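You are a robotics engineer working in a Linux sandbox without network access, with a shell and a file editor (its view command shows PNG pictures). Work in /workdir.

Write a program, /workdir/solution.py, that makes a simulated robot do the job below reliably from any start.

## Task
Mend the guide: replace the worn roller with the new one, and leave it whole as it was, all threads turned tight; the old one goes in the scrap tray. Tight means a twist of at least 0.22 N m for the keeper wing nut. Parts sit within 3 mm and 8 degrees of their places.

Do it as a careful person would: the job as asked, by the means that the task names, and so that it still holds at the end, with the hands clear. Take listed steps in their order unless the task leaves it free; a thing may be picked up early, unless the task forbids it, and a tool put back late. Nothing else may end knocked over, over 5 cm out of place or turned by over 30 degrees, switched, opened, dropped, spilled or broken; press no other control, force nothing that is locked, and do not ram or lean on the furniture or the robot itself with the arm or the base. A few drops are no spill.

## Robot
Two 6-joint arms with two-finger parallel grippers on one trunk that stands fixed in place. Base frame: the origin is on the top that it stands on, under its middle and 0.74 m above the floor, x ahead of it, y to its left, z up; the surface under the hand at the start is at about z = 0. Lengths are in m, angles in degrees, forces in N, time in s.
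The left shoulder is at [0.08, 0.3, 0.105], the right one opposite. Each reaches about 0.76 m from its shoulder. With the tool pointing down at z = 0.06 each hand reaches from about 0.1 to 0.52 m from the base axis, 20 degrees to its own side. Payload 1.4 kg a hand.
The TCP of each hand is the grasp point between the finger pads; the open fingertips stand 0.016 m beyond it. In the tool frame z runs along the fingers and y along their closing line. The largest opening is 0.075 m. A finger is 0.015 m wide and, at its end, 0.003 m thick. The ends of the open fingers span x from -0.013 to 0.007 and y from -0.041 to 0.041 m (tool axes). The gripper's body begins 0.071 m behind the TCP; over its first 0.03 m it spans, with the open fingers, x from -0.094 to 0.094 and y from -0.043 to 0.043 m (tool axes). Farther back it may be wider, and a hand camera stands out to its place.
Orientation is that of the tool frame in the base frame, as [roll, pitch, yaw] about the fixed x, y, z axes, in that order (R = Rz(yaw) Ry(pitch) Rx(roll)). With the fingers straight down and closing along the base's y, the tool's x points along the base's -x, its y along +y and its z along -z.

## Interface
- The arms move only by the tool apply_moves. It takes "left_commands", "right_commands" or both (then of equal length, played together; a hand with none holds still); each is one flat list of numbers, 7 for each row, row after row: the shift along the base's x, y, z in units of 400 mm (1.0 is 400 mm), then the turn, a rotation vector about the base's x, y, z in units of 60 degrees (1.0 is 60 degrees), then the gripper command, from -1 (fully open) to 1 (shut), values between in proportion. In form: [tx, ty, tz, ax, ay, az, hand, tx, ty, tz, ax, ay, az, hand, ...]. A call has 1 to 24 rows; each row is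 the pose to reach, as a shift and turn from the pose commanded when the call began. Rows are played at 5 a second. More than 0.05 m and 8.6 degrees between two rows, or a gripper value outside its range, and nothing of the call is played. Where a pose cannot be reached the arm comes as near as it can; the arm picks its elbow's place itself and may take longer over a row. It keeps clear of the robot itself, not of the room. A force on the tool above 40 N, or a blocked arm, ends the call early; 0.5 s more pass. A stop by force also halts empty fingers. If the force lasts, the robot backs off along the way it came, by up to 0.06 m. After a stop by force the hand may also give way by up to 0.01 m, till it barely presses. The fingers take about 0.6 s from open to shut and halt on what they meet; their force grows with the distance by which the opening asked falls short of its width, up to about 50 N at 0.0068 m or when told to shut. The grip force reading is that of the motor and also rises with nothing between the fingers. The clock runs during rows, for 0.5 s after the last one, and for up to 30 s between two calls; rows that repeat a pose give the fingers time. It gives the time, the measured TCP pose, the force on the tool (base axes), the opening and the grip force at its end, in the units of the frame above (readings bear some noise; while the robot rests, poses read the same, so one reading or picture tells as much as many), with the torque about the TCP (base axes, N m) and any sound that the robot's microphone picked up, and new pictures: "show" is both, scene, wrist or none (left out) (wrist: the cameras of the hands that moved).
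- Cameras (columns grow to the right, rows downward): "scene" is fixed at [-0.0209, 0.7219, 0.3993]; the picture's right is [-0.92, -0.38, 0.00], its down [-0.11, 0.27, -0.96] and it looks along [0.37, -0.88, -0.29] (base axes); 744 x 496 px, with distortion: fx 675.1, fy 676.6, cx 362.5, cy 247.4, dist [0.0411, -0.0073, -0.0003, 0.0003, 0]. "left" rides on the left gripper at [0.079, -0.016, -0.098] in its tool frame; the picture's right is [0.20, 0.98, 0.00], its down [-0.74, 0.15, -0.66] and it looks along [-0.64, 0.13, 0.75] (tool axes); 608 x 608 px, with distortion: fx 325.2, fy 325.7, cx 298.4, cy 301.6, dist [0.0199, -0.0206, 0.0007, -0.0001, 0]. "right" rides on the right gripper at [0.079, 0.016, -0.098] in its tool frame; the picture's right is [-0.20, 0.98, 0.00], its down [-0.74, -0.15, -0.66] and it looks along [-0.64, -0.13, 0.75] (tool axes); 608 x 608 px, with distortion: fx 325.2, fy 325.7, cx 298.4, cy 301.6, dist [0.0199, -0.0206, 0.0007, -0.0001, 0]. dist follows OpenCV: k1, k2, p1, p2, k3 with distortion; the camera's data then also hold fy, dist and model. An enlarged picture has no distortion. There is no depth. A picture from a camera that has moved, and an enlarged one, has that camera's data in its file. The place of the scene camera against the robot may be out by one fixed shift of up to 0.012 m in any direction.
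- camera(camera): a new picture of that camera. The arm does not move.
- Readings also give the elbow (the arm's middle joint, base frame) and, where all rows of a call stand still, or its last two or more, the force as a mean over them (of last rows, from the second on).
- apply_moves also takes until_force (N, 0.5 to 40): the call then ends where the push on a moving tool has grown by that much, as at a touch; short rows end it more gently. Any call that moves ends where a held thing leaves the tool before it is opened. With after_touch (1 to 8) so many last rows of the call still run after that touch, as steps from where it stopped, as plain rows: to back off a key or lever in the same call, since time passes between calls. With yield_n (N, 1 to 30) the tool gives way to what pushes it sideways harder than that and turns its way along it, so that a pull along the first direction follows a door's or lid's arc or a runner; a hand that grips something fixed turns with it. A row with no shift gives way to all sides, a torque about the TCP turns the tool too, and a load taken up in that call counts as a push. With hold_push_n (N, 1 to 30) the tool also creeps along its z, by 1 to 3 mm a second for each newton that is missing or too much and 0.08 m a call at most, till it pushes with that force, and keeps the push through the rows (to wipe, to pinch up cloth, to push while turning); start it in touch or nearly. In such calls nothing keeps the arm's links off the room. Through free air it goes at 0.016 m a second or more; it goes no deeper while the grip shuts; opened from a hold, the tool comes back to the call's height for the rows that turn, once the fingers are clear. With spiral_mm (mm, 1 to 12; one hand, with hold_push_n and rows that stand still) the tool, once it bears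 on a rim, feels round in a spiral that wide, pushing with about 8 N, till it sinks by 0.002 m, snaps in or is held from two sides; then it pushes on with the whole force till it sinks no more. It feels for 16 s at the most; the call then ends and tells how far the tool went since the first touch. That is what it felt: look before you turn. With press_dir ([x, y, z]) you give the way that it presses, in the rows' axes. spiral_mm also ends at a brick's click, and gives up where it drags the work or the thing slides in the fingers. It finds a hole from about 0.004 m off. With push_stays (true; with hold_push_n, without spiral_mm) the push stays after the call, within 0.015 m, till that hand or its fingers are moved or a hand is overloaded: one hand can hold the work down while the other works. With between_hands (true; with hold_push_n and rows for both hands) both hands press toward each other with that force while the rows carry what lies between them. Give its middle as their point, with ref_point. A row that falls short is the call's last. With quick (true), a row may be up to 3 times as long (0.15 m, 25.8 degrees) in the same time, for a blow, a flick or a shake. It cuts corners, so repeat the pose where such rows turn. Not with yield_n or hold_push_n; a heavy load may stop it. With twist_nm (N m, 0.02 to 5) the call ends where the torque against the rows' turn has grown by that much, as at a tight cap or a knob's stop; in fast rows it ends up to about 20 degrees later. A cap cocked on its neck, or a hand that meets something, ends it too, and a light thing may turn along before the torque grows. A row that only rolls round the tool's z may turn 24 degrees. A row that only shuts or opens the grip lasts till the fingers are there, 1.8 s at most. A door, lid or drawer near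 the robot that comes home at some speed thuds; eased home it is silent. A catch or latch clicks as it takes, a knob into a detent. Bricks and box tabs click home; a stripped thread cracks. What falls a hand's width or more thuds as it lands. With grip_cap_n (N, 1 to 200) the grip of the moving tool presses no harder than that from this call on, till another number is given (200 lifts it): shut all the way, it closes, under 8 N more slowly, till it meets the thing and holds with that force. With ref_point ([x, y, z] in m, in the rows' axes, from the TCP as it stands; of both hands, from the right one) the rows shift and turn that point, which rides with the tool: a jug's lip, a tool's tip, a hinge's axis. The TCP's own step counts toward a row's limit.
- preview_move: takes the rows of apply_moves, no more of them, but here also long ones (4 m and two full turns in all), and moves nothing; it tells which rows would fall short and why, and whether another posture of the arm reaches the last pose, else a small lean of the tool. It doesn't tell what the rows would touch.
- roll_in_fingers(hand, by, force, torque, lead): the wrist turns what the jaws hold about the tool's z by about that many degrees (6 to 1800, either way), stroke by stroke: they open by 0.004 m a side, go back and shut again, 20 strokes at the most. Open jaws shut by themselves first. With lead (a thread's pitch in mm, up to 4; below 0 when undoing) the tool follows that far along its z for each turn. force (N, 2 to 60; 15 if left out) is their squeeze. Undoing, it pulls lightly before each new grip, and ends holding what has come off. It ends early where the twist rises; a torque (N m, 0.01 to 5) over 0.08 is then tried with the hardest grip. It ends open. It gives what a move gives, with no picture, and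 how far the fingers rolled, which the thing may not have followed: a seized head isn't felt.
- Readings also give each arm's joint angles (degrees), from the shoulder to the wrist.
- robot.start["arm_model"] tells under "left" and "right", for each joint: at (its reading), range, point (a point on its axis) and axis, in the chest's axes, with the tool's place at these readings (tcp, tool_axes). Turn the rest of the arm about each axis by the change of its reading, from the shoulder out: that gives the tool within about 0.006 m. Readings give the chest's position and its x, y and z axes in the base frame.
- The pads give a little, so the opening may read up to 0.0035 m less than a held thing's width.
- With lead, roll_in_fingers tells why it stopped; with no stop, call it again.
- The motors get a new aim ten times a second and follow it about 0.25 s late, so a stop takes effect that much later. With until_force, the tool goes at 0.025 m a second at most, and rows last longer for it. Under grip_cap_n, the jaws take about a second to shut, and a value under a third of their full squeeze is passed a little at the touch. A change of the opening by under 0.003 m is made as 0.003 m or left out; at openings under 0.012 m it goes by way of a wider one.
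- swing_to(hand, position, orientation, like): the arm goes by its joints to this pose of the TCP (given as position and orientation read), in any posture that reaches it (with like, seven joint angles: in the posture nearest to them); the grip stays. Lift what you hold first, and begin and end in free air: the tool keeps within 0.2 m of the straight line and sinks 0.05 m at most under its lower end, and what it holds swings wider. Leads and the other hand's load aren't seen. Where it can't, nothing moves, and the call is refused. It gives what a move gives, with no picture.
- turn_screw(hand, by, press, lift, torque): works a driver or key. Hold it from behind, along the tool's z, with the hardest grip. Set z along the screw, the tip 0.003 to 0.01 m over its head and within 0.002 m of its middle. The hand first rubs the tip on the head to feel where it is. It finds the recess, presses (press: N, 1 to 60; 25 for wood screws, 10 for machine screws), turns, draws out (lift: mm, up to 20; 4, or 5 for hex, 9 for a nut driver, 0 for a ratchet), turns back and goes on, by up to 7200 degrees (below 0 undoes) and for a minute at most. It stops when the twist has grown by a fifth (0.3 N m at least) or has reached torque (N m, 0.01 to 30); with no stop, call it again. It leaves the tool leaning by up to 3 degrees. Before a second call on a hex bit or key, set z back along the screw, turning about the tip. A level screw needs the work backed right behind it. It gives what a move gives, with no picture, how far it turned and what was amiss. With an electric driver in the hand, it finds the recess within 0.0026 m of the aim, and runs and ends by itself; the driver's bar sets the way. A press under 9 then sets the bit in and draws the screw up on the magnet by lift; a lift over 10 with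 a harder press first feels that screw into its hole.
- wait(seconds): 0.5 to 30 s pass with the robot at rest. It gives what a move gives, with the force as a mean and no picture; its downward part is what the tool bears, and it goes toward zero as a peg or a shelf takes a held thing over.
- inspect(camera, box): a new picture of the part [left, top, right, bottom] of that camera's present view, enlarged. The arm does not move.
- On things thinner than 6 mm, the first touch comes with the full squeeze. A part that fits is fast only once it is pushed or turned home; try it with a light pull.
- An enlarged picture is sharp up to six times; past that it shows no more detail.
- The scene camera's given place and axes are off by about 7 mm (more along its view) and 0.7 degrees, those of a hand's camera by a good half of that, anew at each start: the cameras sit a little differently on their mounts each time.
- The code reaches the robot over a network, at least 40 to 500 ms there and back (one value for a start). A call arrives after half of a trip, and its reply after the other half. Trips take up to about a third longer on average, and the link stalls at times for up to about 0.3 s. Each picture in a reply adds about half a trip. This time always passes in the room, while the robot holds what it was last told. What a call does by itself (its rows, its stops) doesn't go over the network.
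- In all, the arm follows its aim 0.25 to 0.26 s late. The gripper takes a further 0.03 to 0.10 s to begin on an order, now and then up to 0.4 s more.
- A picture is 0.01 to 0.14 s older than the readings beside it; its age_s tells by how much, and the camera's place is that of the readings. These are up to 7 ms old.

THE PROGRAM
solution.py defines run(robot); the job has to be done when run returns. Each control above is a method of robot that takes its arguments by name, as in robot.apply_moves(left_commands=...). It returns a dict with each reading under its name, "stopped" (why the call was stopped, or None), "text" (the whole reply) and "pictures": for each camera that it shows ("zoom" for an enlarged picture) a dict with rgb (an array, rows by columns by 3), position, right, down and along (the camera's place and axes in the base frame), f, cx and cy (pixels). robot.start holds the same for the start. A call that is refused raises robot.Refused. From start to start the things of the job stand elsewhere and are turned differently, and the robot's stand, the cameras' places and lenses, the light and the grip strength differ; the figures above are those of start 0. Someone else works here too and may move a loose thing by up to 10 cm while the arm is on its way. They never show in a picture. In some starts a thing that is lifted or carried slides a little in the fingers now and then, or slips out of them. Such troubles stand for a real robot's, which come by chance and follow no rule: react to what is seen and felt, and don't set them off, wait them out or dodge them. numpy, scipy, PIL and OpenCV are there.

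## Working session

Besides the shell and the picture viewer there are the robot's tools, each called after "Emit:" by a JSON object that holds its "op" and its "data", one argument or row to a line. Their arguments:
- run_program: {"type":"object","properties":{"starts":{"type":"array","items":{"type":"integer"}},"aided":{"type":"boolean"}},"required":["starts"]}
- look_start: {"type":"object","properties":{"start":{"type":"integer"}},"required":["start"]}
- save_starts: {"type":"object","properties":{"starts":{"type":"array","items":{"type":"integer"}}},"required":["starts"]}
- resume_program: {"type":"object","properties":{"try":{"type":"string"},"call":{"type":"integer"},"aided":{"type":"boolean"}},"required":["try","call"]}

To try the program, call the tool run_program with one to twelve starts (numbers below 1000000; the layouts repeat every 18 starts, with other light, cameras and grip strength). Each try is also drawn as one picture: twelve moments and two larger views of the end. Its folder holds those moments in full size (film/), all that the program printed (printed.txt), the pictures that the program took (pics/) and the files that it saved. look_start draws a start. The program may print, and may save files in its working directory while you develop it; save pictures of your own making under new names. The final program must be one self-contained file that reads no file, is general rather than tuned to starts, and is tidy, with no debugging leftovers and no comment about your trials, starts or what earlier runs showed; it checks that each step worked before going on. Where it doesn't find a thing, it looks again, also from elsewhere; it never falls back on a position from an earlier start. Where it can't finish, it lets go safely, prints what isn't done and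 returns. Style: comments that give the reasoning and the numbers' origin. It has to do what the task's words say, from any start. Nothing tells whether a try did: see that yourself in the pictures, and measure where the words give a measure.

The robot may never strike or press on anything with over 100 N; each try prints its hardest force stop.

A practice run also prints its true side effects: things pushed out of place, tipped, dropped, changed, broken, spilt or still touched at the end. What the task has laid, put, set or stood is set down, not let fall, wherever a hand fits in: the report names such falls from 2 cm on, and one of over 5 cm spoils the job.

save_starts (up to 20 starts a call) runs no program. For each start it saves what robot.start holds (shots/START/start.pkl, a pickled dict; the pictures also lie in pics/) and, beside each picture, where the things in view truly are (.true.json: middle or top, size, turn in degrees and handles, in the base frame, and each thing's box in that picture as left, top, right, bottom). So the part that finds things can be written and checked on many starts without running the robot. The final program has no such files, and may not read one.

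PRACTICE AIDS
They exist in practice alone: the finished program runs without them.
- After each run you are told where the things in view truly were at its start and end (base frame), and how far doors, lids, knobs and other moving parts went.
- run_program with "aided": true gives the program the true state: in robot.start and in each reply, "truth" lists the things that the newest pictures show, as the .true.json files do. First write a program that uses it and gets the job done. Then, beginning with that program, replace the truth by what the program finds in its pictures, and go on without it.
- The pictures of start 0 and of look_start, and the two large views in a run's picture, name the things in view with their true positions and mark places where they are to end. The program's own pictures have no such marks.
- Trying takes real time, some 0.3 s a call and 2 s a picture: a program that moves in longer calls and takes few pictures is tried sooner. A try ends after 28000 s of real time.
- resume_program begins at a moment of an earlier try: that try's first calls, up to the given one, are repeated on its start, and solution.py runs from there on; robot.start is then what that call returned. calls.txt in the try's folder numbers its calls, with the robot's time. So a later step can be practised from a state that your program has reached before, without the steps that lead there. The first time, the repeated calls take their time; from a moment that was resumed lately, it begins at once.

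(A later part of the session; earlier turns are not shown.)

```bash
cd /workdir; ls; wc -l src/*
```

```text
__pycache__
dev
pics
runs
shots
solution.py
src
start0
   91 src/10_geometry.py
  183 src/20_shapes.py
  207 src/30_vision.py
  109 src/40_arm.py
  256 src/50_hand.py
  762 src/60_job.py
 1608 total
```

```bash
cd /workdir; cat src/10_geometry.py src/20_shapes.py
```

```text
import itertools
from copy import copy
from functools import partial

import cv2
import numpy as np
from scipy.spatial import ConvexHull
from scipy.spatial.transform import Rotation

MM = 0.001
DEG = np.pi / 180
UP = np.array([0.0, 0.0, 1.0])


# ---------------------------------------------------------------- geometry
# Poses are 4 x 4 matrices. A twist is a shift followed by a rotation vector.

def pose(position=(0, 0, 0), rotation=None):
    T = np.eye(4)
    T[:3, 3] = position
    if rotation is not None:
        T[:3, :3] = rotation
    return T


def inverse(T):
    return pose(-T[:3, :3].T @ T[:3, 3], T[:3, :3].T)


def carry(T, points):
    return np.asarray(points) @ T[:3, :3].T + T[:3, 3]


def rot(vector):
    return Rotation.from_rotvec(vector).as_matrix()


def rotvec(R):
    return Rotation.from_matrix(R).as_rotvec()


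def yawed(angle):
    return rot(UP * angle)


def unit(v):
    return v / np.linalg.norm(v, axis=-1, keepdims=True)


def wrap(angle, period=2 * np.pi):
    return (angle + period / 2) % period - period / 2


def at(x=0, y=0, z=0, yaw=0):
    """A level pose, from millimetres."""
    return pose(np.array([x, y, z]) * MM, yawed(yaw))


def shifted(T, shift):
    return pose(T[:3, 3] + shift, T[:3, :3])


def raised(T, height):
    return shifted(T, UP * height)


def turned(T, vector, centre):
    R = rot(vector)
    return pose(centre - R @ centre, R) @ T


def twist(start, end):
    return np.r_[end[:3, 3] - start[:3, 3], rotvec(end[:3, :3] @ start[:3, :3].T)]


def twisted(T, step):
    return pose(T[:3, 3] + step[:3], rot(step[3:]) @ T[:3, :3])


def heading(T):
    return np.arctan2(T[1, 0], T[0, 0])


def tilt(T):
    return np.arccos(np.clip(T[2, 2], -1, 1))


def spread(a, b, step):
    count = max(1, round(abs(b - a) / step))
    return a + (b - a) * (np.arange(count) + 0.5) / count


# ------------------------------------------------------------------ shapes

class Solid:
    """A convex piece of a part, which shows edges and hides what lies behind it.

    edges holds samples of [point, tangent, normal of one face, normal of the other];
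    side is the (radius, bottom, top, step) of a round wall about the z axis.
    """

    def __init__(self, corners, edges=(), side=None):
        self.corners = np.asarray(corners)
        self.planes = np.unique(ConvexHull(corners).equations.round(7), axis=0)
        self.edges = np.concatenate([np.zeros((0, 4, 3)), *edges])
        self.side = side

    def outline(self, eye):
        """Points and tangents of the edges that face the eye."""
        sight = unit(eye - self.edges[:, 0])
        facing = np.einsum("ij,ikj->ik", sight, self.edges[:, 2:]).max(1) > 0.03
        points, tangents = [self.edges[facing, 0]], [self.edges[facing, 1]]
        distance = np.hypot(eye[0], eye[1])
        if self.side and distance > 1.05 * self.side[0]:
            radius, *span = self.side
            heights = spread(*span)[:, None] * UP
            for sign in (-1, 1):
                angle = np.arctan2(eye[1], eye[0]) + sign * np.arccos(radius / distance)
                points.append(heights + [radius * np.cos(angle), radius * np.sin(angle), 0])
                tangents.append(np.tile(UP, (len(heights), 1)))
        return np.concatenate(points), np.concatenate(tangents)

    def clearance(self, points):
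        """A lower bound of the points' distance from the solid."""
        return (points @ self.planes[:, :3].T + self.planes[:, 3]).max(-1)

    def hides(self, points, eye, margin):
        """Whether the line of sight to each point cuts the solid, grown by margin."""
        a = points @ self.planes[:, :3].T + self.planes[:, 3] - margin
        b = eye @ self.planes[:, :3].T + self.planes[:, 3] - margin
        cut = a / np.where(a == b, 1, a - b)
        enter = np.where(a > 0, np.where(b < 0, cut, 2), 0).max(1)
        leave = np.where(b > 0, np.where(a < 0, cut, -1), 1).min(1)
        return enter < leave


def circle(radius, z, faces, step, centre=(0, 0)):
    """Edge samples round the z axis; faces are two normals as (outward, upward)."""
    angle = spread(0, 2 * np.pi, step / radius)
    out = np.c_[np.cos(angle), np.sin(angle), 0 * angle]
    return np.stack([out * radius + [*centre, z], np.cross(UP, out),
                     *[out * r + UP * u for r, u in faces]], 1)


def mouths(radius, height, step, centre=(0, 0)):
    """The two rims of a through hole."""
    return [circle(radius, z, [(0, way)] * 2, step, centre) for z, way in ((0, -1), (height, 1))]


def cylinder(radius, height, chamfer, bore=0, step=1.5):
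    """From millimetres; bore is the radius of the hole's mouth."""
    r, h, c, bore, step = np.array([radius, height, chamfer, bore, step]) * MM
    profile = [(r - c, 0), (r, c), (r, h - c), (r - c, h)]
    faces = [(0, -1), (0.707, -0.707), (1, 0), (0.707, 0.707), (0, 1)]
    edges = [circle(*profile[i], faces[i:i + 2], step) for i in range(4)]
    if bore:
        edges += mouths(bore, h, step)
    corners = [(r * np.cos(a), r * np.sin(a), z) for a in spread(0, 2 * np.pi, 0.4) for z in (0, h)]
    return Solid(corners, edges, (r, c, h - c, step))


def prism(outline, bottom, top, step=3, rounded=False, more_edges=()):
    """From millimetres; the outline runs anticlockwise. Rounded corners show no edge."""
    outline, bottom, top, step = np.array(outline) * MM, bottom * MM, top * MM, step * MM
    outline = np.c_[outline, np.zeros(len(outline))]
    sides = np.roll(outline, -1, 0) - outline
    along = unit(sides)
    out = np.cross(along, UP)
    edges = []
    for i, corner in enumerate(outline):
        for z, face in ((bottom, -UP), (top, UP)):
            edges += [[corner + along[i] * s + UP * z, along[i], out[i], face]
                      for s in spread(0, np.linalg.norm(sides[i]), step)]
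        if not rounded:
            edges += [[corner + UP * z, UP, out[i - 1], out[i]] for z in spread(bottom, top, step)]
    return Solid(np.r_[outline + UP * bottom, outline + UP * top], [np.array(edges), *more_edges])


def block(x0, x1, y0, y1, bottom, top, step=4):
    return prism([(x0, y0), (x1, y0), (x1, y1), (x0, y1)], bottom, top, step)


def rounded_outline(half_x, half_y, radius):
    return [(sx * (half_x - radius) + radius * np.cos(a), sy * (half_y - radius) + radius * np.sin(a))
            for k, (sx, sy) in enumerate([(1, 1), (-1, 1), (-1, -1), (1, -1)])
            for a in np.linspace(k, k + 1, 5) * np.pi / 2]


def placed(T, body):
    """A body is a list of (solid, pose)."""
    return [(solid, T @ place) for solid, place in body]


# The world frame is the guide's own: its origin lies on the bench midway between the two
# posts, x points to the bracket's upright wall, y along the posts. All sizes are those of
# the guide's parts; a part's origin is the middle of its underside.
BOARD = 10 * MM
BOARD_END = 430 * MM
POST_Y = 44 * MM
STUD_TOP = 113 * MM
WING = [(7.5, 2), (15, 5), (20, 13), (20, 19), (17, 22), (13, 21), (7.5, 12)]

BRACKET = [(block(-42, 52, -90, 90, 10, 22), at()), (block(44, 52, -90, 90, 22, 50), at())]
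for _y in (-44, 44):
    BRACKET += [(cylinder(6, 62, 0.3, step=2), at(0, _y, 22)),
                (cylinder(4, 30, 1.2, step=1), at(0, _y, 83))]

WASHER = [(cylinder(13.9, 8, 0.65, 7), at())]
ROLLER = [(cylinder(23.1, 44, 0.65, 7, step=2.5), at())]
COLLAR = [(cylinder(11, 8, 0.65, 5), at())]
PLATE = [(prism(rounded_outline(62, 14, 8), 0, 8, 2.5, True,
                mouths(5 * MM, 8 * MM, 1.5 * MM, (POST_Y, 0))
                + mouths(5 * MM, 8 * MM, 1.5 * MM, (-POST_Y, 0))), at())]
NUT = [(cylinder(9, 12, 0.65, 4.95), at())] + [
    (prism(WING, -2.25, 2.25, 1.5), pose(rotation=yawed(a) @ rot([np.pi / 2, 0, 0]))) for a in (0, np.pi)]
# What points down when a nut has fallen over: it lies on its hub and one wing, or on its hub's rim and both.
NUT_SIDES = [(0.34, 0.94, 0), (-0.34, 0.94, 0), (0, 0.83, 0.56)]
# A round part may lie on its wall, or lean by some 20 degrees on the board's edge or another part.
ROUND_SIDES = [(0, 1, 0), (0, 0.34, -0.94)]
# The plate may lean with one end on the guide.
PLATE_SIDES = [(0.42, 0, -0.91), (0.74, 0, -0.67)]
# The tray is of one colour, so only its outer edges show; its floor and walls are bare solids.
TRAY = [(Solid(block(-80, 80, -50, 50, 0, 4).corners, [prism(rounded_outline(84, 54, 8), 0, 27, 4, True).edges]), at())]
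TRAY += [(Solid(wall.corners), at(yaw=a))
         for wall in (block(-80, 80, 51, 54, 0, 27), block(81, 84, -50, 50, 0, 27)) for a in (0, np.pi)]
# The guide stands in corner blocks on a board, and that on the bench.
GROUND = [(block(-175, 145, -430, 430, 0, 10, 100), at()), (block(-330, 145, -600, 600, -10, 0, 100), at())]

# One finger in the tool's axes, in millimetres, with y counted outward from its pad.
FINGER_TIP = [(-3.6, 0, 16), (7, 0, 15.5), (7.3, 2.9, 15), (-3.6, 2.9, 16)]
FINGER_KNEE = [(-30, 0, -11.5), (8, 0, -11.5), (6.8, 7.7, -11.5), (-30, 7.7, -11.5)]
FINGER_ROOT = [(-70, 1, -58), (10, 1, -58), (8, 25, -58), (-70, 25, -58)]
PAD_EDGES = [((7, 0, 15.5), (-3.6, 0, 16)), ((-3.6, 0, 16), (-17, 0, 2.4)),
             ((-17, 0, 2.4), (-47, 2.2, -29.5))]
BACK_EDGES = [((7.3, 2.9, 15), (6.8, 7.7, -11.5)), ((6.8, 7.7, -11.5), (7.5, 20, -43))]


def finger(side):
    """The finger on the tool's +y or -y side, as two convex pieces."""
    scale = np.array([1, side, 1]) * MM
    edges = []
    for lines, face in ((PAD_EDGES, [0, -side, 0]), (BACK_EDGES, [1, 0, 0])):
        for a, b in np.array(lines) * scale:
            edges += [[a + (b - a) * s, unit(b - a), face, face] for s in np.linspace(0.1, 0.9, 14)]
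    return [Solid(np.array(FINGER_TIP + FINGER_KNEE) * scale, [np.array(edges)]),
            Solid(np.array(FINGER_KNEE + FINGER_ROOT) * scale)]


FINGERS = {side: finger(side) for side in (-1, 1)}
PALM = Solid(np.array(list(itertools.product((-94, 14), (-60, 60), (-110, -58)))) * MM)


def fingers(gap):
    return [(solid, pose((0, side * gap / 2, 0))) for side in FINGERS for solid in FINGERS[side]]


def gripper(gap):
    """Points all over the fingers, their rail, the gripper's body and the camera, in the tool's axes."""
    rings = np.array([FINGER_TIP, FINGER_KNEE, FINGER_ROOT])
    rings = np.concatenate([np.linspace(a, b, 6) for a, b in zip(rings, rings[1:])])
    one = np.linspace(rings, np.roll(rings, 1, 1), 4, endpoint=False).reshape(-1, 3) * MM + [0, gap / 2, 0]
    rest = [point for xs, half, zs in (((-94, -77), 43, [-51]), (range(-94, 12, 21), 43, [-71, -101]),
                                       (range(31, 95, 21), 35, [-92, -125]))
            for point in itertools.product(xs, np.linspace(-half, half, 6), zs)]
    return np.r_[one, one * [1, -1, 1], np.array(rest) * MM]


# The wrist rolls about an axis 44 mm beside the tool's, and its motors stand out by up to 75 mm.
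WRIST = np.array([(75 * np.cos(a) - 44, 75 * np.sin(a), z)
                  for a in spread(0, 2 * np.pi, 0.3) for z in range(-140, -261, -20)]) * MM


def hull(gap):
    return np.r_[gripper(gap), WRIST]
```

```bash
cd /workdir; cat src/30_vision.py
```

```text
# ------------------------------------------------------------------ vision
# Things are found by laying the edges of their known shapes on the edges of a picture.

BINS = 12
FOUND = 0.53  # A thing is there when a picture confirms a good half of its edges.
RANDOM = np.random.default_rng(0)


class View:
    """A picture without distortion. Points are in the camera's frame."""

    def __init__(self, picture):
        self.rgb = picture["rgb"]
        self.size = np.array(self.rgb.shape[1::-1])
        self.focal = np.array([picture["f"], picture.get("fy", picture["f"])])
        self.centre = np.array([picture["cx"], picture["cy"]])
        if "dist" in picture:
            K = np.r_[np.c_[np.diag(self.focal), self.centre], [UP]]
            maps = cv2.initUndistortRectifyMap(K, np.array(picture["dist"], float), None, K,
                                               self.rgb.shape[1::-1], cv2.CV_32FC1)
            self.rgb = cv2.remap(self.rgb, *maps, cv2.INTER_CUBIC, borderMode=cv2.BORDER_REPLICATE)
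        # On a log scale an edge is as strong in the shade as in the light.
        self.log = np.log(cv2.GaussianBlur(self.rgb.astype(np.float32), (0, 0), 0.7) + 20)
        self.distances = None

    def pixels(self, points):
        return points[..., :2] / np.maximum(points[..., 2:], 0.005) * self.focal + self.centre

    def inside(self, points):
        pixels = self.pixels(points)
        return (points[..., 2] > 0.02) & ((pixels > 4) & (pixels < self.size - 5)).all(-1)

    def sample(self, image, pixels):
        x, y = np.moveaxis(pixels.astype(np.float32), -1, 0)
        return cv2.remap(image, x, y, cv2.INTER_LINEAR, borderMode=cv2.BORDER_REPLICATE)

    def edge_distances(self):
        """For each of BINS directions, every pixel's distance from an edge that runs that way."""
        if self.distances is None:
            image = cv2.GaussianBlur(self.log, (0, 0), 0.8)
            gx, gy = (cv2.Sobel(image, cv2.CV_32F, *order) / 8 for order in ((1, 0), (0, 1)))
            xx, yy, xy = (gx * gx).sum(2), (gy * gy).sum(2), (gx * gy).sum(2)
            angle = np.arctan2(2 * xy, xx - yy) / 2
            strength = 4000 * np.sqrt((xx + yy) / 2 + np.hypot((xx - yy) / 2, xy))
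            edges = cv2.Canny((strength * np.cos(angle)).astype(np.int16),
                              (strength * np.sin(angle)).astype(np.int16), 80, 160, L2gradient=True)
            self.distances = np.stack([
                cv2.distanceTransform(
                    ((edges == 0) | (abs(wrap(angle - k * np.pi / BINS, np.pi)) > 17 * DEG))
                    .astype(np.uint8), cv2.DIST_L2, 3) for k in range(BINS)]).clip(0, 1000)
        return self.distances

    def agreement(self, points, tangents, motions, blur):
        """How well the edge samples lie on like edges after each of many motions, 0 to 1."""
        turns = motions[:, :3, :3].transpose(0, 2, 1).astype(np.float32)
        points = points.astype(np.float32) @ turns + motions[:, None, :3, 3].astype(np.float32)
        tangents = tangents.astype(np.float32) @ turns
        run = tangents[..., :2] * points[..., 2:] - points[..., :2] * tangents[..., 2:]
        way = np.rint(np.arctan2(run[..., 0], -run[..., 1]) * BINS / np.pi).astype(int) % BINS
        pixels = np.rint(self.pixels(points)).astype(int)
        inside = ((pixels >= 0) & (pixels < self.size)).all(-1)
        distance = self.edge_distances()[way, pixels[..., 1] * inside, pixels[..., 0] * inside]
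        return np.where(inside, 1 / (1 + (distance / blur) ** 2), 0.25).mean(1)

    def match(self, points, tangents, blur):
        """For each edge sample its normal, the way along it to the nearest edge, and a weight."""
        pixels = self.pixels(points)
        along = unit(self.pixels(points + 1e-4 * tangents) - pixels)
        normal = np.c_[along[:, 1], -along[:, 0]]
        reach = np.ceil(2.5 * blur) + 1
        steps = np.arange(-reach, reach + 0.1, 0.5)
        lines = pixels[:, None] + steps[:, None] * normal[:, None]
        profile = sum(self.sample(self.log, lines + s * along[:, None]) for s in (-1.5, 0, 1.5)) / 3
        slope = np.linalg.norm(profile[:, 2:] - profile[:, :-2], axis=2)
        before, here, after, steps = slope[:, :-2], slope[:, 1:-1], slope[:, 2:], steps[2:-2]
        weight = ((here >= before) & (here > after)) * here ** 2 / (here ** 2 + 0.04 ** 2) \
            * np.exp(-0.5 * (steps / blur) ** 2)
        best = np.arange(len(points)), weight.argmax(1)
        bend = np.minimum(before[best] - 2 * here[best] + after[best], -1e-9)
        offset = steps[best[1]] + np.clip(0.25 * (before[best] - after[best]) / bend, -0.5, 0.5)
        return normal, offset, weight[best]


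def unhidden(points, others, margin):
    seen = np.ones(len(points), bool)
    for solid, place in others:
        back = inverse(place)
        seen &= ~solid.hides(carry(back, points), back[:3, 3], margin)
    return seen


def visible_edges(body, others):
    """Edge samples of a body that the camera sees past its own pieces and the others."""
    points, tangents, owner = [], [], []
    for i, (solid, place) in enumerate(body):
        p, t = solid.outline(inverse(place)[:3, 3])
        points.append(carry(place, p))
        tangents.append(t @ place[:3, :3].T)
        owner.append(np.full(len(p), i))
    points, tangents, owner = map(np.concatenate, (points, tangents, owner))
    seen = unhidden(points, others, -0.2 * MM)
    for i, piece in enumerate(body):
        seen &= unhidden(points, [piece], -0.2 * MM) | (owner == i)
    return points[seen], tangents[seen]


class Fit:
    """The pose of a body in the camera's frame, from one or more views taken at one place.

    guess is what is believed beforehand, and doubt its standard deviation as a twist along
    and about the axes of the pose pivot. score is the share of the visible edges that the views
    confirm. A few edges fit by chance, so merit is less where over 40 % of them are hidden.
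    """

    def __init__(self, views, body, guess, pivot, doubt, others=()):
        self.body, self.guess, self.pivot, self.others = body, guess, pivot, others
        self.doubt = np.asarray(doubt, float)
        self.state = np.zeros(6)
        self.score, self.count, self.information = 0.0, 0, np.zeros((6, 6))
        self.seek(views[0])
        for used in range(1, len(views) + 1):
            for blur in (3, 2, 1.4, 1):
                self.refine(views[:used], blur)
        self.pose = self.motions(self.state[None])[0] @ guess
        self.seen = self.count / max(1, len(visible_edges(placed(self.pose, body), ())[0]))
        self.merit = self.score * min(1, self.seen / 0.6)

    def motions(self, states):
        steps = states * self.doubt
        local = np.tile(np.eye(4), (len(steps), 1, 1))
        local[:, :3, :3], local[:, :3, 3] = rot(steps[:, 3:]), steps[:, :3]
        return self.pivot @ local @ inverse(self.pivot)

    def edges(self):
        """The motion from the guess so far, and the edge samples that are visible after it."""
        motion = self.motions(self.state[None])[0]
        return motion, *visible_edges(placed(motion @ self.guess, self.body), self.others)

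    def seek(self, view, count=1000):
        """Narrow a cloud of random poses down to the best few, as the edges get sharper."""
        states = RANDOM.normal(size=(3 * count, 6))
        for turn in range(9):
            if turn % 3 == 0:
                motion, points, tangents = self.edges()
                some = RANDOM.permutation(np.flatnonzero(view.inside(points)))[:200]
                if len(some) < 10:
                    return
                back = inverse(motion)
                points, tangents = carry(back, points[some]), tangents[some] @ back[:3, :3].T
            scale = 0.72 ** turn
            merit = view.agreement(points, tangents, self.motions(states), max(1.5, 7 * scale))
            best = states[np.argsort(0.002 * (states ** 2).sum(1) - merit)[:40]]
            states = np.r_[best, RANDOM.choice(best, count) + RANDOM.normal(size=(count, 6)) * 0.45 * scale]
            self.state = best[0]

    def refine(self, views, blur):
        """Gauss-Newton steps on the distances to the nearest edges."""
        first, all_points, all_tangents = self.edges()
        axes = self.pivot[:3, :3]
        for _ in range(3):
            motion = self.motions(self.state[None])[0]
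            since = motion @ inverse(first)
            centre = carry(motion, self.pivot[:3, 3])
            information, pull, weights = np.zeros((6, 6)), np.zeros(6), [[0]]
            for view in views:
                inside = view.inside(carry(since, all_points))
                self.count = inside.sum()
                if self.count < 10:
                    continue
                points = carry(since, all_points[inside])
                normal, offset, weight = view.match(points, all_tangents[inside] @ since[:3, :3].T, blur)
                across = normal * view.focal
                rate = np.c_[across, -(across * points[:, :2]).sum(1) / points[:, 2]] / points[:, 2:]
                J = np.c_[rate @ axes, np.cross(points - centre, rate) @ axes]
                # Neighbouring samples err alike, so each counts as uncertain by twice the blur.
                information += J.T @ (J * weight[:, None]) / (2 * blur) ** 2
                pull += J.T @ (weight * offset) / (2 * blur) ** 2
                weights.append(weight)
            self.score, self.information = np.concatenate(weights).mean(), information
            self.state = self.state + np.linalg.solve(
                information * np.outer(self.doubt, self.doubt) + np.eye(6), pull * self.doubt - self.state)


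def scan(view, camera, body, places, count):
    """Of many places in the world, the count best for a body that lie apart from each other.

    Places that stand alike and near each other show the same edges, so these are worked
    out once for each group.
    """
    places = inverse(camera) @ np.array(places)
    places = places[view.inside(places[:, :3, 3])]
    eyes = unit(np.einsum("nji,nj->ni", places[:, :3, :3], -places[:, :3, 3]))
    groups = np.unique(np.rint(eyes * 4), axis=0, return_inverse=True)[1].ravel()
    merit = np.zeros(len(places))
    for group in set(groups):
        members = np.flatnonzero(groups == group)
        middle = places[members[len(members) // 2]]
        points, tangents = visible_edges(placed(middle, body), ())
        some = RANDOM.permutation(len(points))[:120]
        points, tangents = carry(inverse(middle), points[some]), tangents[some] @ middle[:3, :3]
        merit[members] = view.agreement(points, tangents, places[members], 3)
    best = []
    while len(best) < count and merit.any():
        best.append(camera @ places[merit.argmax()])
        merit[np.linalg.norm(places[:, :3, 3] - places[merit.argmax(), :3, 3], axis=1) < 15 * MM] = 0
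    return best
```

```bash
cd /workdir; cat src/40_arm.py src/50_hand.py
```

```text
# -------------------------------------------------------------------- arms

class Arm:
    """The arm's kinematics in the base frame, as its motors read them; angles in radians."""

    JOINTS = [0, 1, 3, 4, 5, 6]  # The readings list seven joints, of which the third is fixed.

    def __init__(self, start, name):
        model = {key: np.array(value) for key, value in start["arm_model"][name].items()}
        chest = pose(start["chest position"], np.array(start["chest axes"]).T)
        self.zero = model["at"][self.JOINTS] * DEG
        self.low, self.high = model["range"][self.JOINTS].T * DEG
        self.points = carry(chest, model["point"][self.JOINTS])
        self.axes = unit(model["axis"][self.JOINTS]) @ chest[:3, :3].T
        self.home = chest @ pose(model["tcp"], rot(rotvec(model["tool_axes"].T)))

    def forward(self, q):
        """The tool's pose, and its twist for a turn of each joint."""
        T, axes, points = np.eye(4), [], []
        for R, axis, point in zip(rot(self.axes * (q - self.zero)[:, None]), self.axes, self.points):
            axes.append(T[:3, :3] @ axis)
            points.append(carry(T, point))
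            T = T @ pose(point - R @ point, R)
        T = T @ self.home
        return T, np.c_[np.cross(axes, T[:3, 3] - points), axes].T

    def solve(self, T, q, low=-np.inf, high=np.inf):
        """Joint angles near q for a pose. At a joint's limit the position comes first."""
        weight = np.array([1, 1, 1, 0.02, 0.02, 0.02])
        q = np.clip(q, low, high)
        for _ in range(40):
            here, J = self.forward(q)
            miss, J = weight * twist(here, T), weight[:, None] * J
            step = np.linalg.solve(J.T @ J + 1e-6 * np.eye(6), J.T @ miss)
            J = J * ~(((q <= low) & (step < 0)) | ((q >= high) & (step > 0)))
            step = np.linalg.solve(J.T @ J + 1e-6 * np.eye(6), J.T @ miss)
            q = np.clip(q + step / max(1, abs(step).max() / 0.25), low, high)
            if abs(step).max() < 2e-4:
                break
        return q


def lever(arm):
    """Maps a body's twist about one point to its twist about a point that lies arm farther on."""
    M = np.eye(6)
    M[:3, 3:] = np.cross(np.eye(3), arm).T
    return M


def spin(T):
    """Maps a twist in the axes of a pose to one in the world's axes."""
    return np.kron(np.eye(2), T[:3, :3])


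class Calibration:
    """Where the hand camera truly is in the world, for given readings of the joints.

    A Kalman filter learns, from each sight of a known thing, the place of the robot's base,
    the camera's mount, a fixed offset for each joint, and the joints' play, which is
    forgotten as the arm moves on.
    """

    PLAY = 0.15 * DEG

    def __init__(self, arm, mount):
        self.arm, self.base, self.mount = arm, np.eye(4), mount
        self.offsets, self.play, self.seen_at = np.zeros(6), np.zeros(6), arm.zero
        self.covariance = np.diag(np.r_[12 * MM, 12 * MM, 2 * MM, 0.25 * DEG, 0.25 * DEG, 2 * DEG,
                                        [1.5 * MM] * 3, [0.6 * DEG] * 3, [1.5 * DEG] * 6, [self.PLAY] * 6] ** 2)

    def camera(self, q):
        return self.base @ self.arm.forward(q + self.offsets + self.play)[0] @ self.mount

    def joints(self, camera, q, margin):
        """The readings at which the camera has this pose, or comes nearest to it."""
        shift = self.offsets + self.play
        return self.arm.solve(inverse(self.base) @ camera @ inverse(self.mount), q + shift,
                              self.arm.low + shift + margin, self.arm.high + shift - margin) - shift

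    def move_to(self, q):
        """Forget the play of each joint as far as it has turned since the last sight."""
        kept = np.exp(-abs(q - self.seen_at).max() / (6 * DEG))
        fade = np.r_[np.ones(18), np.full(6, kept)]
        self.covariance = self.covariance * np.outer(fade, fade) + np.diag((1 - fade ** 2) * self.PLAY ** 2)
        self.play, self.seen_at = self.play * kept, q
        # The guide, which carries the world frame, can shift a little in its corner blocks.
        self.covariance[[0, 1], [0, 1]] += (0.15 * MM) ** 2

    def rates(self, q, point):
        """The camera's twist about a point of the world, for each of the unknowns."""
        tool, J = self.arm.forward(q + self.offsets + self.play)
        tool = self.base @ tool
        about_tool = lever(point - tool[:3, 3])
        joints = about_tool @ spin(self.base) @ J
        return np.c_[lever(point - self.base[:3, 3]), about_tool @ spin(tool), joints, joints]

    def learn(self, q, point, correction, information):
        """Take in that the camera lies off its believed pose by a twist about a point."""
        H = self.rates(q, point)
        floor = np.diag(np.r_[[0.15 * MM] * 3, [0.1 * DEG] * 3] ** 2)
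        gain = self.covariance @ H.T @ np.linalg.solve(
            np.eye(6) + information @ (H @ self.covariance @ H.T + floor), information)
        step = gain @ correction
        self.covariance = self.covariance - gain @ H @ self.covariance
        self.base = twisted(self.base, step[:6])
        self.mount = twisted(np.eye(4), step[6:12]) @ self.mount
        self.offsets, self.play = self.offsets + step[12:18], self.play + step[18:]


# ------------------------------------------------------------------- hands

OPEN = 75 * MM
TIP = np.array([1.7, 0, 15.75]) * MM  # The middle between the fingers' ends, in the tool's axes.
STIFFNESS = np.array([80, 80, 80, 10, 10, 10])  # N m a radian, as usual for motors of this size.
ROOM = 4.5 * DEG  # Kept free at the joints' limits, for shaking.


class Trouble(Exception):
    """Something that keeps a step from being done."""


def camera_pose(picture):
    axes = np.c_[picture["right"], picture["down"], picture["along"]]
    return pose(picture["position"], rot(rotvec(axes)))


def pointing(tip, yaw, lean):
    """The tool with its fingers' ends at tip, leaning toward yaw, and its pads upright."""
    return pose(tip, yawed(yaw) @ rot([0, np.pi - lean, 0])) @ pose(-TIP)


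def facing(tool, near):
    """The yaw of a tool's pose, as pointing takes it, within half a turn of near."""
    return near + wrap(np.arctan2(-tool[0, 1], tool[1, 1]) - near)


def line(start, end, step=25 * MM, turn=7 * DEG):
    way = twist(start, end)
    count = 1 + int(max(np.linalg.norm(way[:3]) / step, np.linalg.norm(way[3:]) / turn))
    return [twisted(start, way * (k + 1) / count) for k in range(count)]


def twists(poses):
    """From the first pose to each later one; a turn goes on past half a turn as it began."""
    ways = [np.zeros(6)]
    for T in poses[1:]:
        way = twist(poses[0], T)
        if np.linalg.norm(way[3:] - ways[-1][3:]) > np.pi:
            way[3:] -= 2 * np.pi * unit(way[3:])
        ways.append(way)
    return ways[1:]


def friction(q):
    """How far each joint trails its aim; the shoulder's grows with the load as the arm stretches.

    The signs are such that the joints' swings nearly cancel at the tool.
    """
    return np.array([0.38, 0.9 + 1.1 * q[1], -1.0, 0.95, 0.72, 0.68]) * DEG


class Hand:
    """One arm with its gripper and camera. Poses are true ones, in the world frame."""

    def __init__(self, robot, name):
        self.robot, self.name = robot, name
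        self.arm = Arm(robot.start, name)
        self.outward = np.sign(self.arm.points[0][1])
        self.grip, self.sag = -1.0, np.zeros(6)
        self.load, self.awake = None, False
        self.read(robot.start)
        self.resume()
        self.mount = inverse(self.aim) @ camera_pose(robot.start["pictures"][name])
        self.lens = View(robot.start["pictures"][name])
        self.in_camera = inverse(self.mount)
        self.calibration = Calibration(self.arm, self.mount)

    def read(self, reply):
        """The tool's pose is read more finely than the joints, so they are worked out from it."""
        position, angles, joints, self.gap, self.moment = (reply[f"{self.name}_{key}"] for key in (
            "position", "orientation", "joint angles", "finger_gap", "moment"))
        reading = pose(position, Rotation.from_euler("xyz", angles, degrees=True).as_matrix())
        self.q = self.arm.solve(reading, np.array(joints)[Arm.JOINTS] * DEG)

    def resume(self):
        """Count further rows from where the arm stands, as the robot does after a stop."""
        self.goal, self.aim = self.q, self.arm.forward(self.q)[0]

    # ---- where it is and where it gets to

    def camera(self):
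        return self.calibration.camera(self.q)

    def tool(self, q=None):
        return self.calibration.camera(self.q if q is None else q) @ self.in_camera

    def miss(self, T):
        """How far the fingers' ends are from where they would be at this pose of the tool."""
        return carry(self.tool(), TIP) - carry(T, TIP)

    def foot(self):
        """The arm's own base, about which it swivels."""
        return carry(self.calibration.base, self.arm.points[0])[:2]

    def bearing(self, point):
        way = point[:2] - self.foot()
        return np.arctan2(way[1], way[0])

    def distance(self, point):
        return np.linalg.norm(point[:2] - self.foot())

    def rest(self):
        """A pose straight ahead of the shoulder, above everything and out of the other hand's way."""
        return self.calibration.base @ pointing(self.arm.points[0] * [1, 1, 0] + [0.28, 0, 0.165], 0, 20 * DEG)

    def joints(self, poses, start=None):
        """Joint angles along a path."""
        path = [self.goal if start is None else start]
        for T in poses:
            path.append(self.calibration.joints(T @ inverse(self.in_camera), path[-1], ROOM))
        return path[1:]

    def reaches(self, T):
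        """Whether the arm gets to a pose with its elbow still well bent, and the gripper has room.

        It keeps 8 cm from the axes of its own foot and of the trunk, and 9 cm from the other arm
        at rest. Walls and other things may stand beside the board, so beyond its ends it goes no
        more than 10 cm outward from its shoulder.
        """
        points, foot = carry(T, gripper(OPEN)), self.arm.points[0][:2]
        plan = carry(inverse(self.calibration.base), points)[:, :2]
        aside = plan[:, 1] * self.outward
        if min(np.hypot(*plan.T).min(), np.hypot(*(plan - foot).T).min()) < 0.08 \
                or aside.min() < 0.09 - abs(foot[1]) \
                or ((aside > abs(foot[1]) + 0.1) & (abs(points[:, 1]) > BOARD_END)).any():
            return False
        q = self.joints([T], self.arm.zero)[0]
        return abs(twist(self.tool(q), T)).max() < 0.002 and q[2] > 35 * DEG

    def follow(self):
        """The load goes where the tool goes."""
        if self.load:
            self.load.pose = self.tool() @ self.load.in_hand

    def extent(self):
        """Points all over the gripper and its load, in the tool's axes."""
        return np.r_[hull(self.gap), carry(self.load.in_hand, self.load.points)] if self.load else hull(self.gap)

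    # ---- moving

    def pushing(self, q, force):
        """How far beyond q the soft joints have to aim to push upward with this force."""
        return self.arm.forward(q)[1][2] * force / STIFFNESS

    def play(self, path=(), gap=None, **options):
        """Send joint angles as rows, the fingers going to gap first; tells whether all were played."""
        rows = [self.aim]
        if gap is not None:
            self.grip = 1 - 2 * min(gap / OPEN, 1)
            rows.append(self.aim)
        weight = self.load.weight if self.load else 0
        for q in path:
            rows += line(rows[-1], self.arm.forward(q + self.sag + self.pushing(q, weight))[0], 0.14, 25 * DEG)
            self.goal = q
        for first in range(0, len(rows) - 1, 24):
            part = rows[first:first + 25]
            numbers = [[*way / np.repeat([0.4, 60 * DEG], 3), self.grip] for way in twists(part)]
            order = {f"{self.name}_commands": np.ravel(numbers).tolist(), **options}
            if any(len(line(a, b, 49 * MM, 8.5 * DEG)) > 1 for a, b in zip(part, part[1:])):
                order["quick"] = True
            try:
                reply = self.robot.apply_moves(**order)
            except self.robot.Refused as refusal:
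                raise Trouble(f"a move was refused ({refusal})") from refusal
            self.read(reply)
            self.aim = part[-1]
            stopped = reply["stopped"] or "out of reach" in reply["text"]
            if stopped:
                self.resume()
            if self.load and (self.gap < self.load.spanned - 5 * MM or "left the tool" in str(stopped)):
                self.follow()
                part, self.load = self.load, None
                part.lost = True
                raise Trouble(f"the {part.name} slipped out of the fingers")
            if stopped:
                return False
        return True

    def shake(self, poses, first=2.0, last=2.0, before=(), gap=None):
        """Follow poses while each joint swings about its aim, so that friction cannot hold it off.

        The swing goes from first to last times the friction; the poses before are taken without it.
        """
        path = self.joints([*before, *poses])
        sizes = np.linspace(first, last, len(poses)) * (-1) ** np.arange(len(poses), 0, -1)
        sizes = np.r_[np.zeros(len(before)), sizes, 0]
        return self.play([q + size * friction(q) for q, size in zip(path + path[-1:], sizes)], gap)

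    def slide(self, T, step=4 * MM, gap=None):
        """Go straight to a pose near by, gently enough to be in touch with things."""
        way = line(self.tool(self.goal), T, step)
        self.shake(way + [T] * 4, 2.3, 1.5, gap=gap)

    def settle(self, T, within=2.5 * MM, before=(), gap=None):
        """Come to a pose in free air, by a swing that dies away. A small miss is mostly chance,
        so only a fifth of it is put down to sag; of a large one, most is."""
        for _ in range(4):
            if not self.shake([T] * 12, 3.3, 1, before=before, gap=gap):
                raise Trouble("the arm did not get to where it was sent")
            before, gap = (), None
            miss = np.linalg.norm(self.miss(self.tool(self.goal)))
            self.sag = np.clip(self.sag + (self.goal - self.q) * (0.2 if miss < 6 * MM else 0.6), -2 * DEG, 2 * DEG)
            if miss < within:
                return

    # ---- seeing

    def shape(self):
        """The gripper, as a body in the camera's frame."""
        return placed(self.in_camera, fingers(self.gap) + [(PALM, np.eye(4))])

    def view(self, points=None):
        """A new picture, enlarged to a square round these points of the world if given."""
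        if points is None:
            picture = self.robot.camera(camera=self.name)["pictures"][self.name]
        else:
            pixels = self.lens.pixels(carry(inverse(self.camera()), points))
            size = np.clip(np.ptp(pixels, axis=0).max(), 100, self.lens.size.min())
            corner = np.clip((pixels.min(0) + pixels.max(0) - size) / 2, 0, self.lens.size - size)
            box = np.r_[corner, corner + size].astype(int).tolist()
            picture = self.robot.inspect(camera=self.name, box=box)["pictures"]["zoom"]
        self.q = self.arm.solve(camera_pose(picture) @ inverse(self.mount), self.q)
        self.calibration.move_to(self.q)
        self.follow()
        return View(picture)

    def fit(self, views, body, place, doubt, others=(), pivot=None):
        """Fit a body near a place in the world; doubt is a twist in the world's axes."""
        back = inverse(self.camera())
        if pivot is None:
            pivot = carry(place, np.mean([carry(T, solid.corners.mean(0)) for solid, T in body], 0))
        fit = Fit(views, body, back @ place, back @ pose(pivot), doubt, self.shape() + placed(back, others))
        fit.place = self.camera() @ fit.pose
        return fit

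    def find_fingers(self, view):
        """The camera sits up to a centimetre off its given place; the open fingers show by how much."""
        guess = inverse(self.mount)
        fit = Fit([view], fingers(self.gap), guess, guess, [4 * MM] * 3 + [0.5 * DEG] * 3)
        if fit.score > 0.7:
            self.in_camera, self.calibration.mount = fit.pose, inverse(fit.pose)
        return fit.score > 0.7

    def locate(self, views, guide, others=()):
        """Correct the camera's pose by the sight of the guide."""
        pivot = at(z=90)
        H = self.calibration.rates(self.q, pivot[:3, 3])
        doubt = np.sqrt(np.diag(H @ self.calibration.covariance @ H.T)) + np.repeat([1.2 * MM, 0.4 * DEG], 3)
        fit = self.fit(views, guide, np.eye(4), doubt, others, pivot[:3, 3])
        found = fit.score > 0.45  # Less than for a single part, as each of the guide's has some play.
        if found:
            self.calibration.learn(self.q, pivot[:3, 3], twist(pivot, inverse(fit.place) @ pivot), fit.information)
        return found
```

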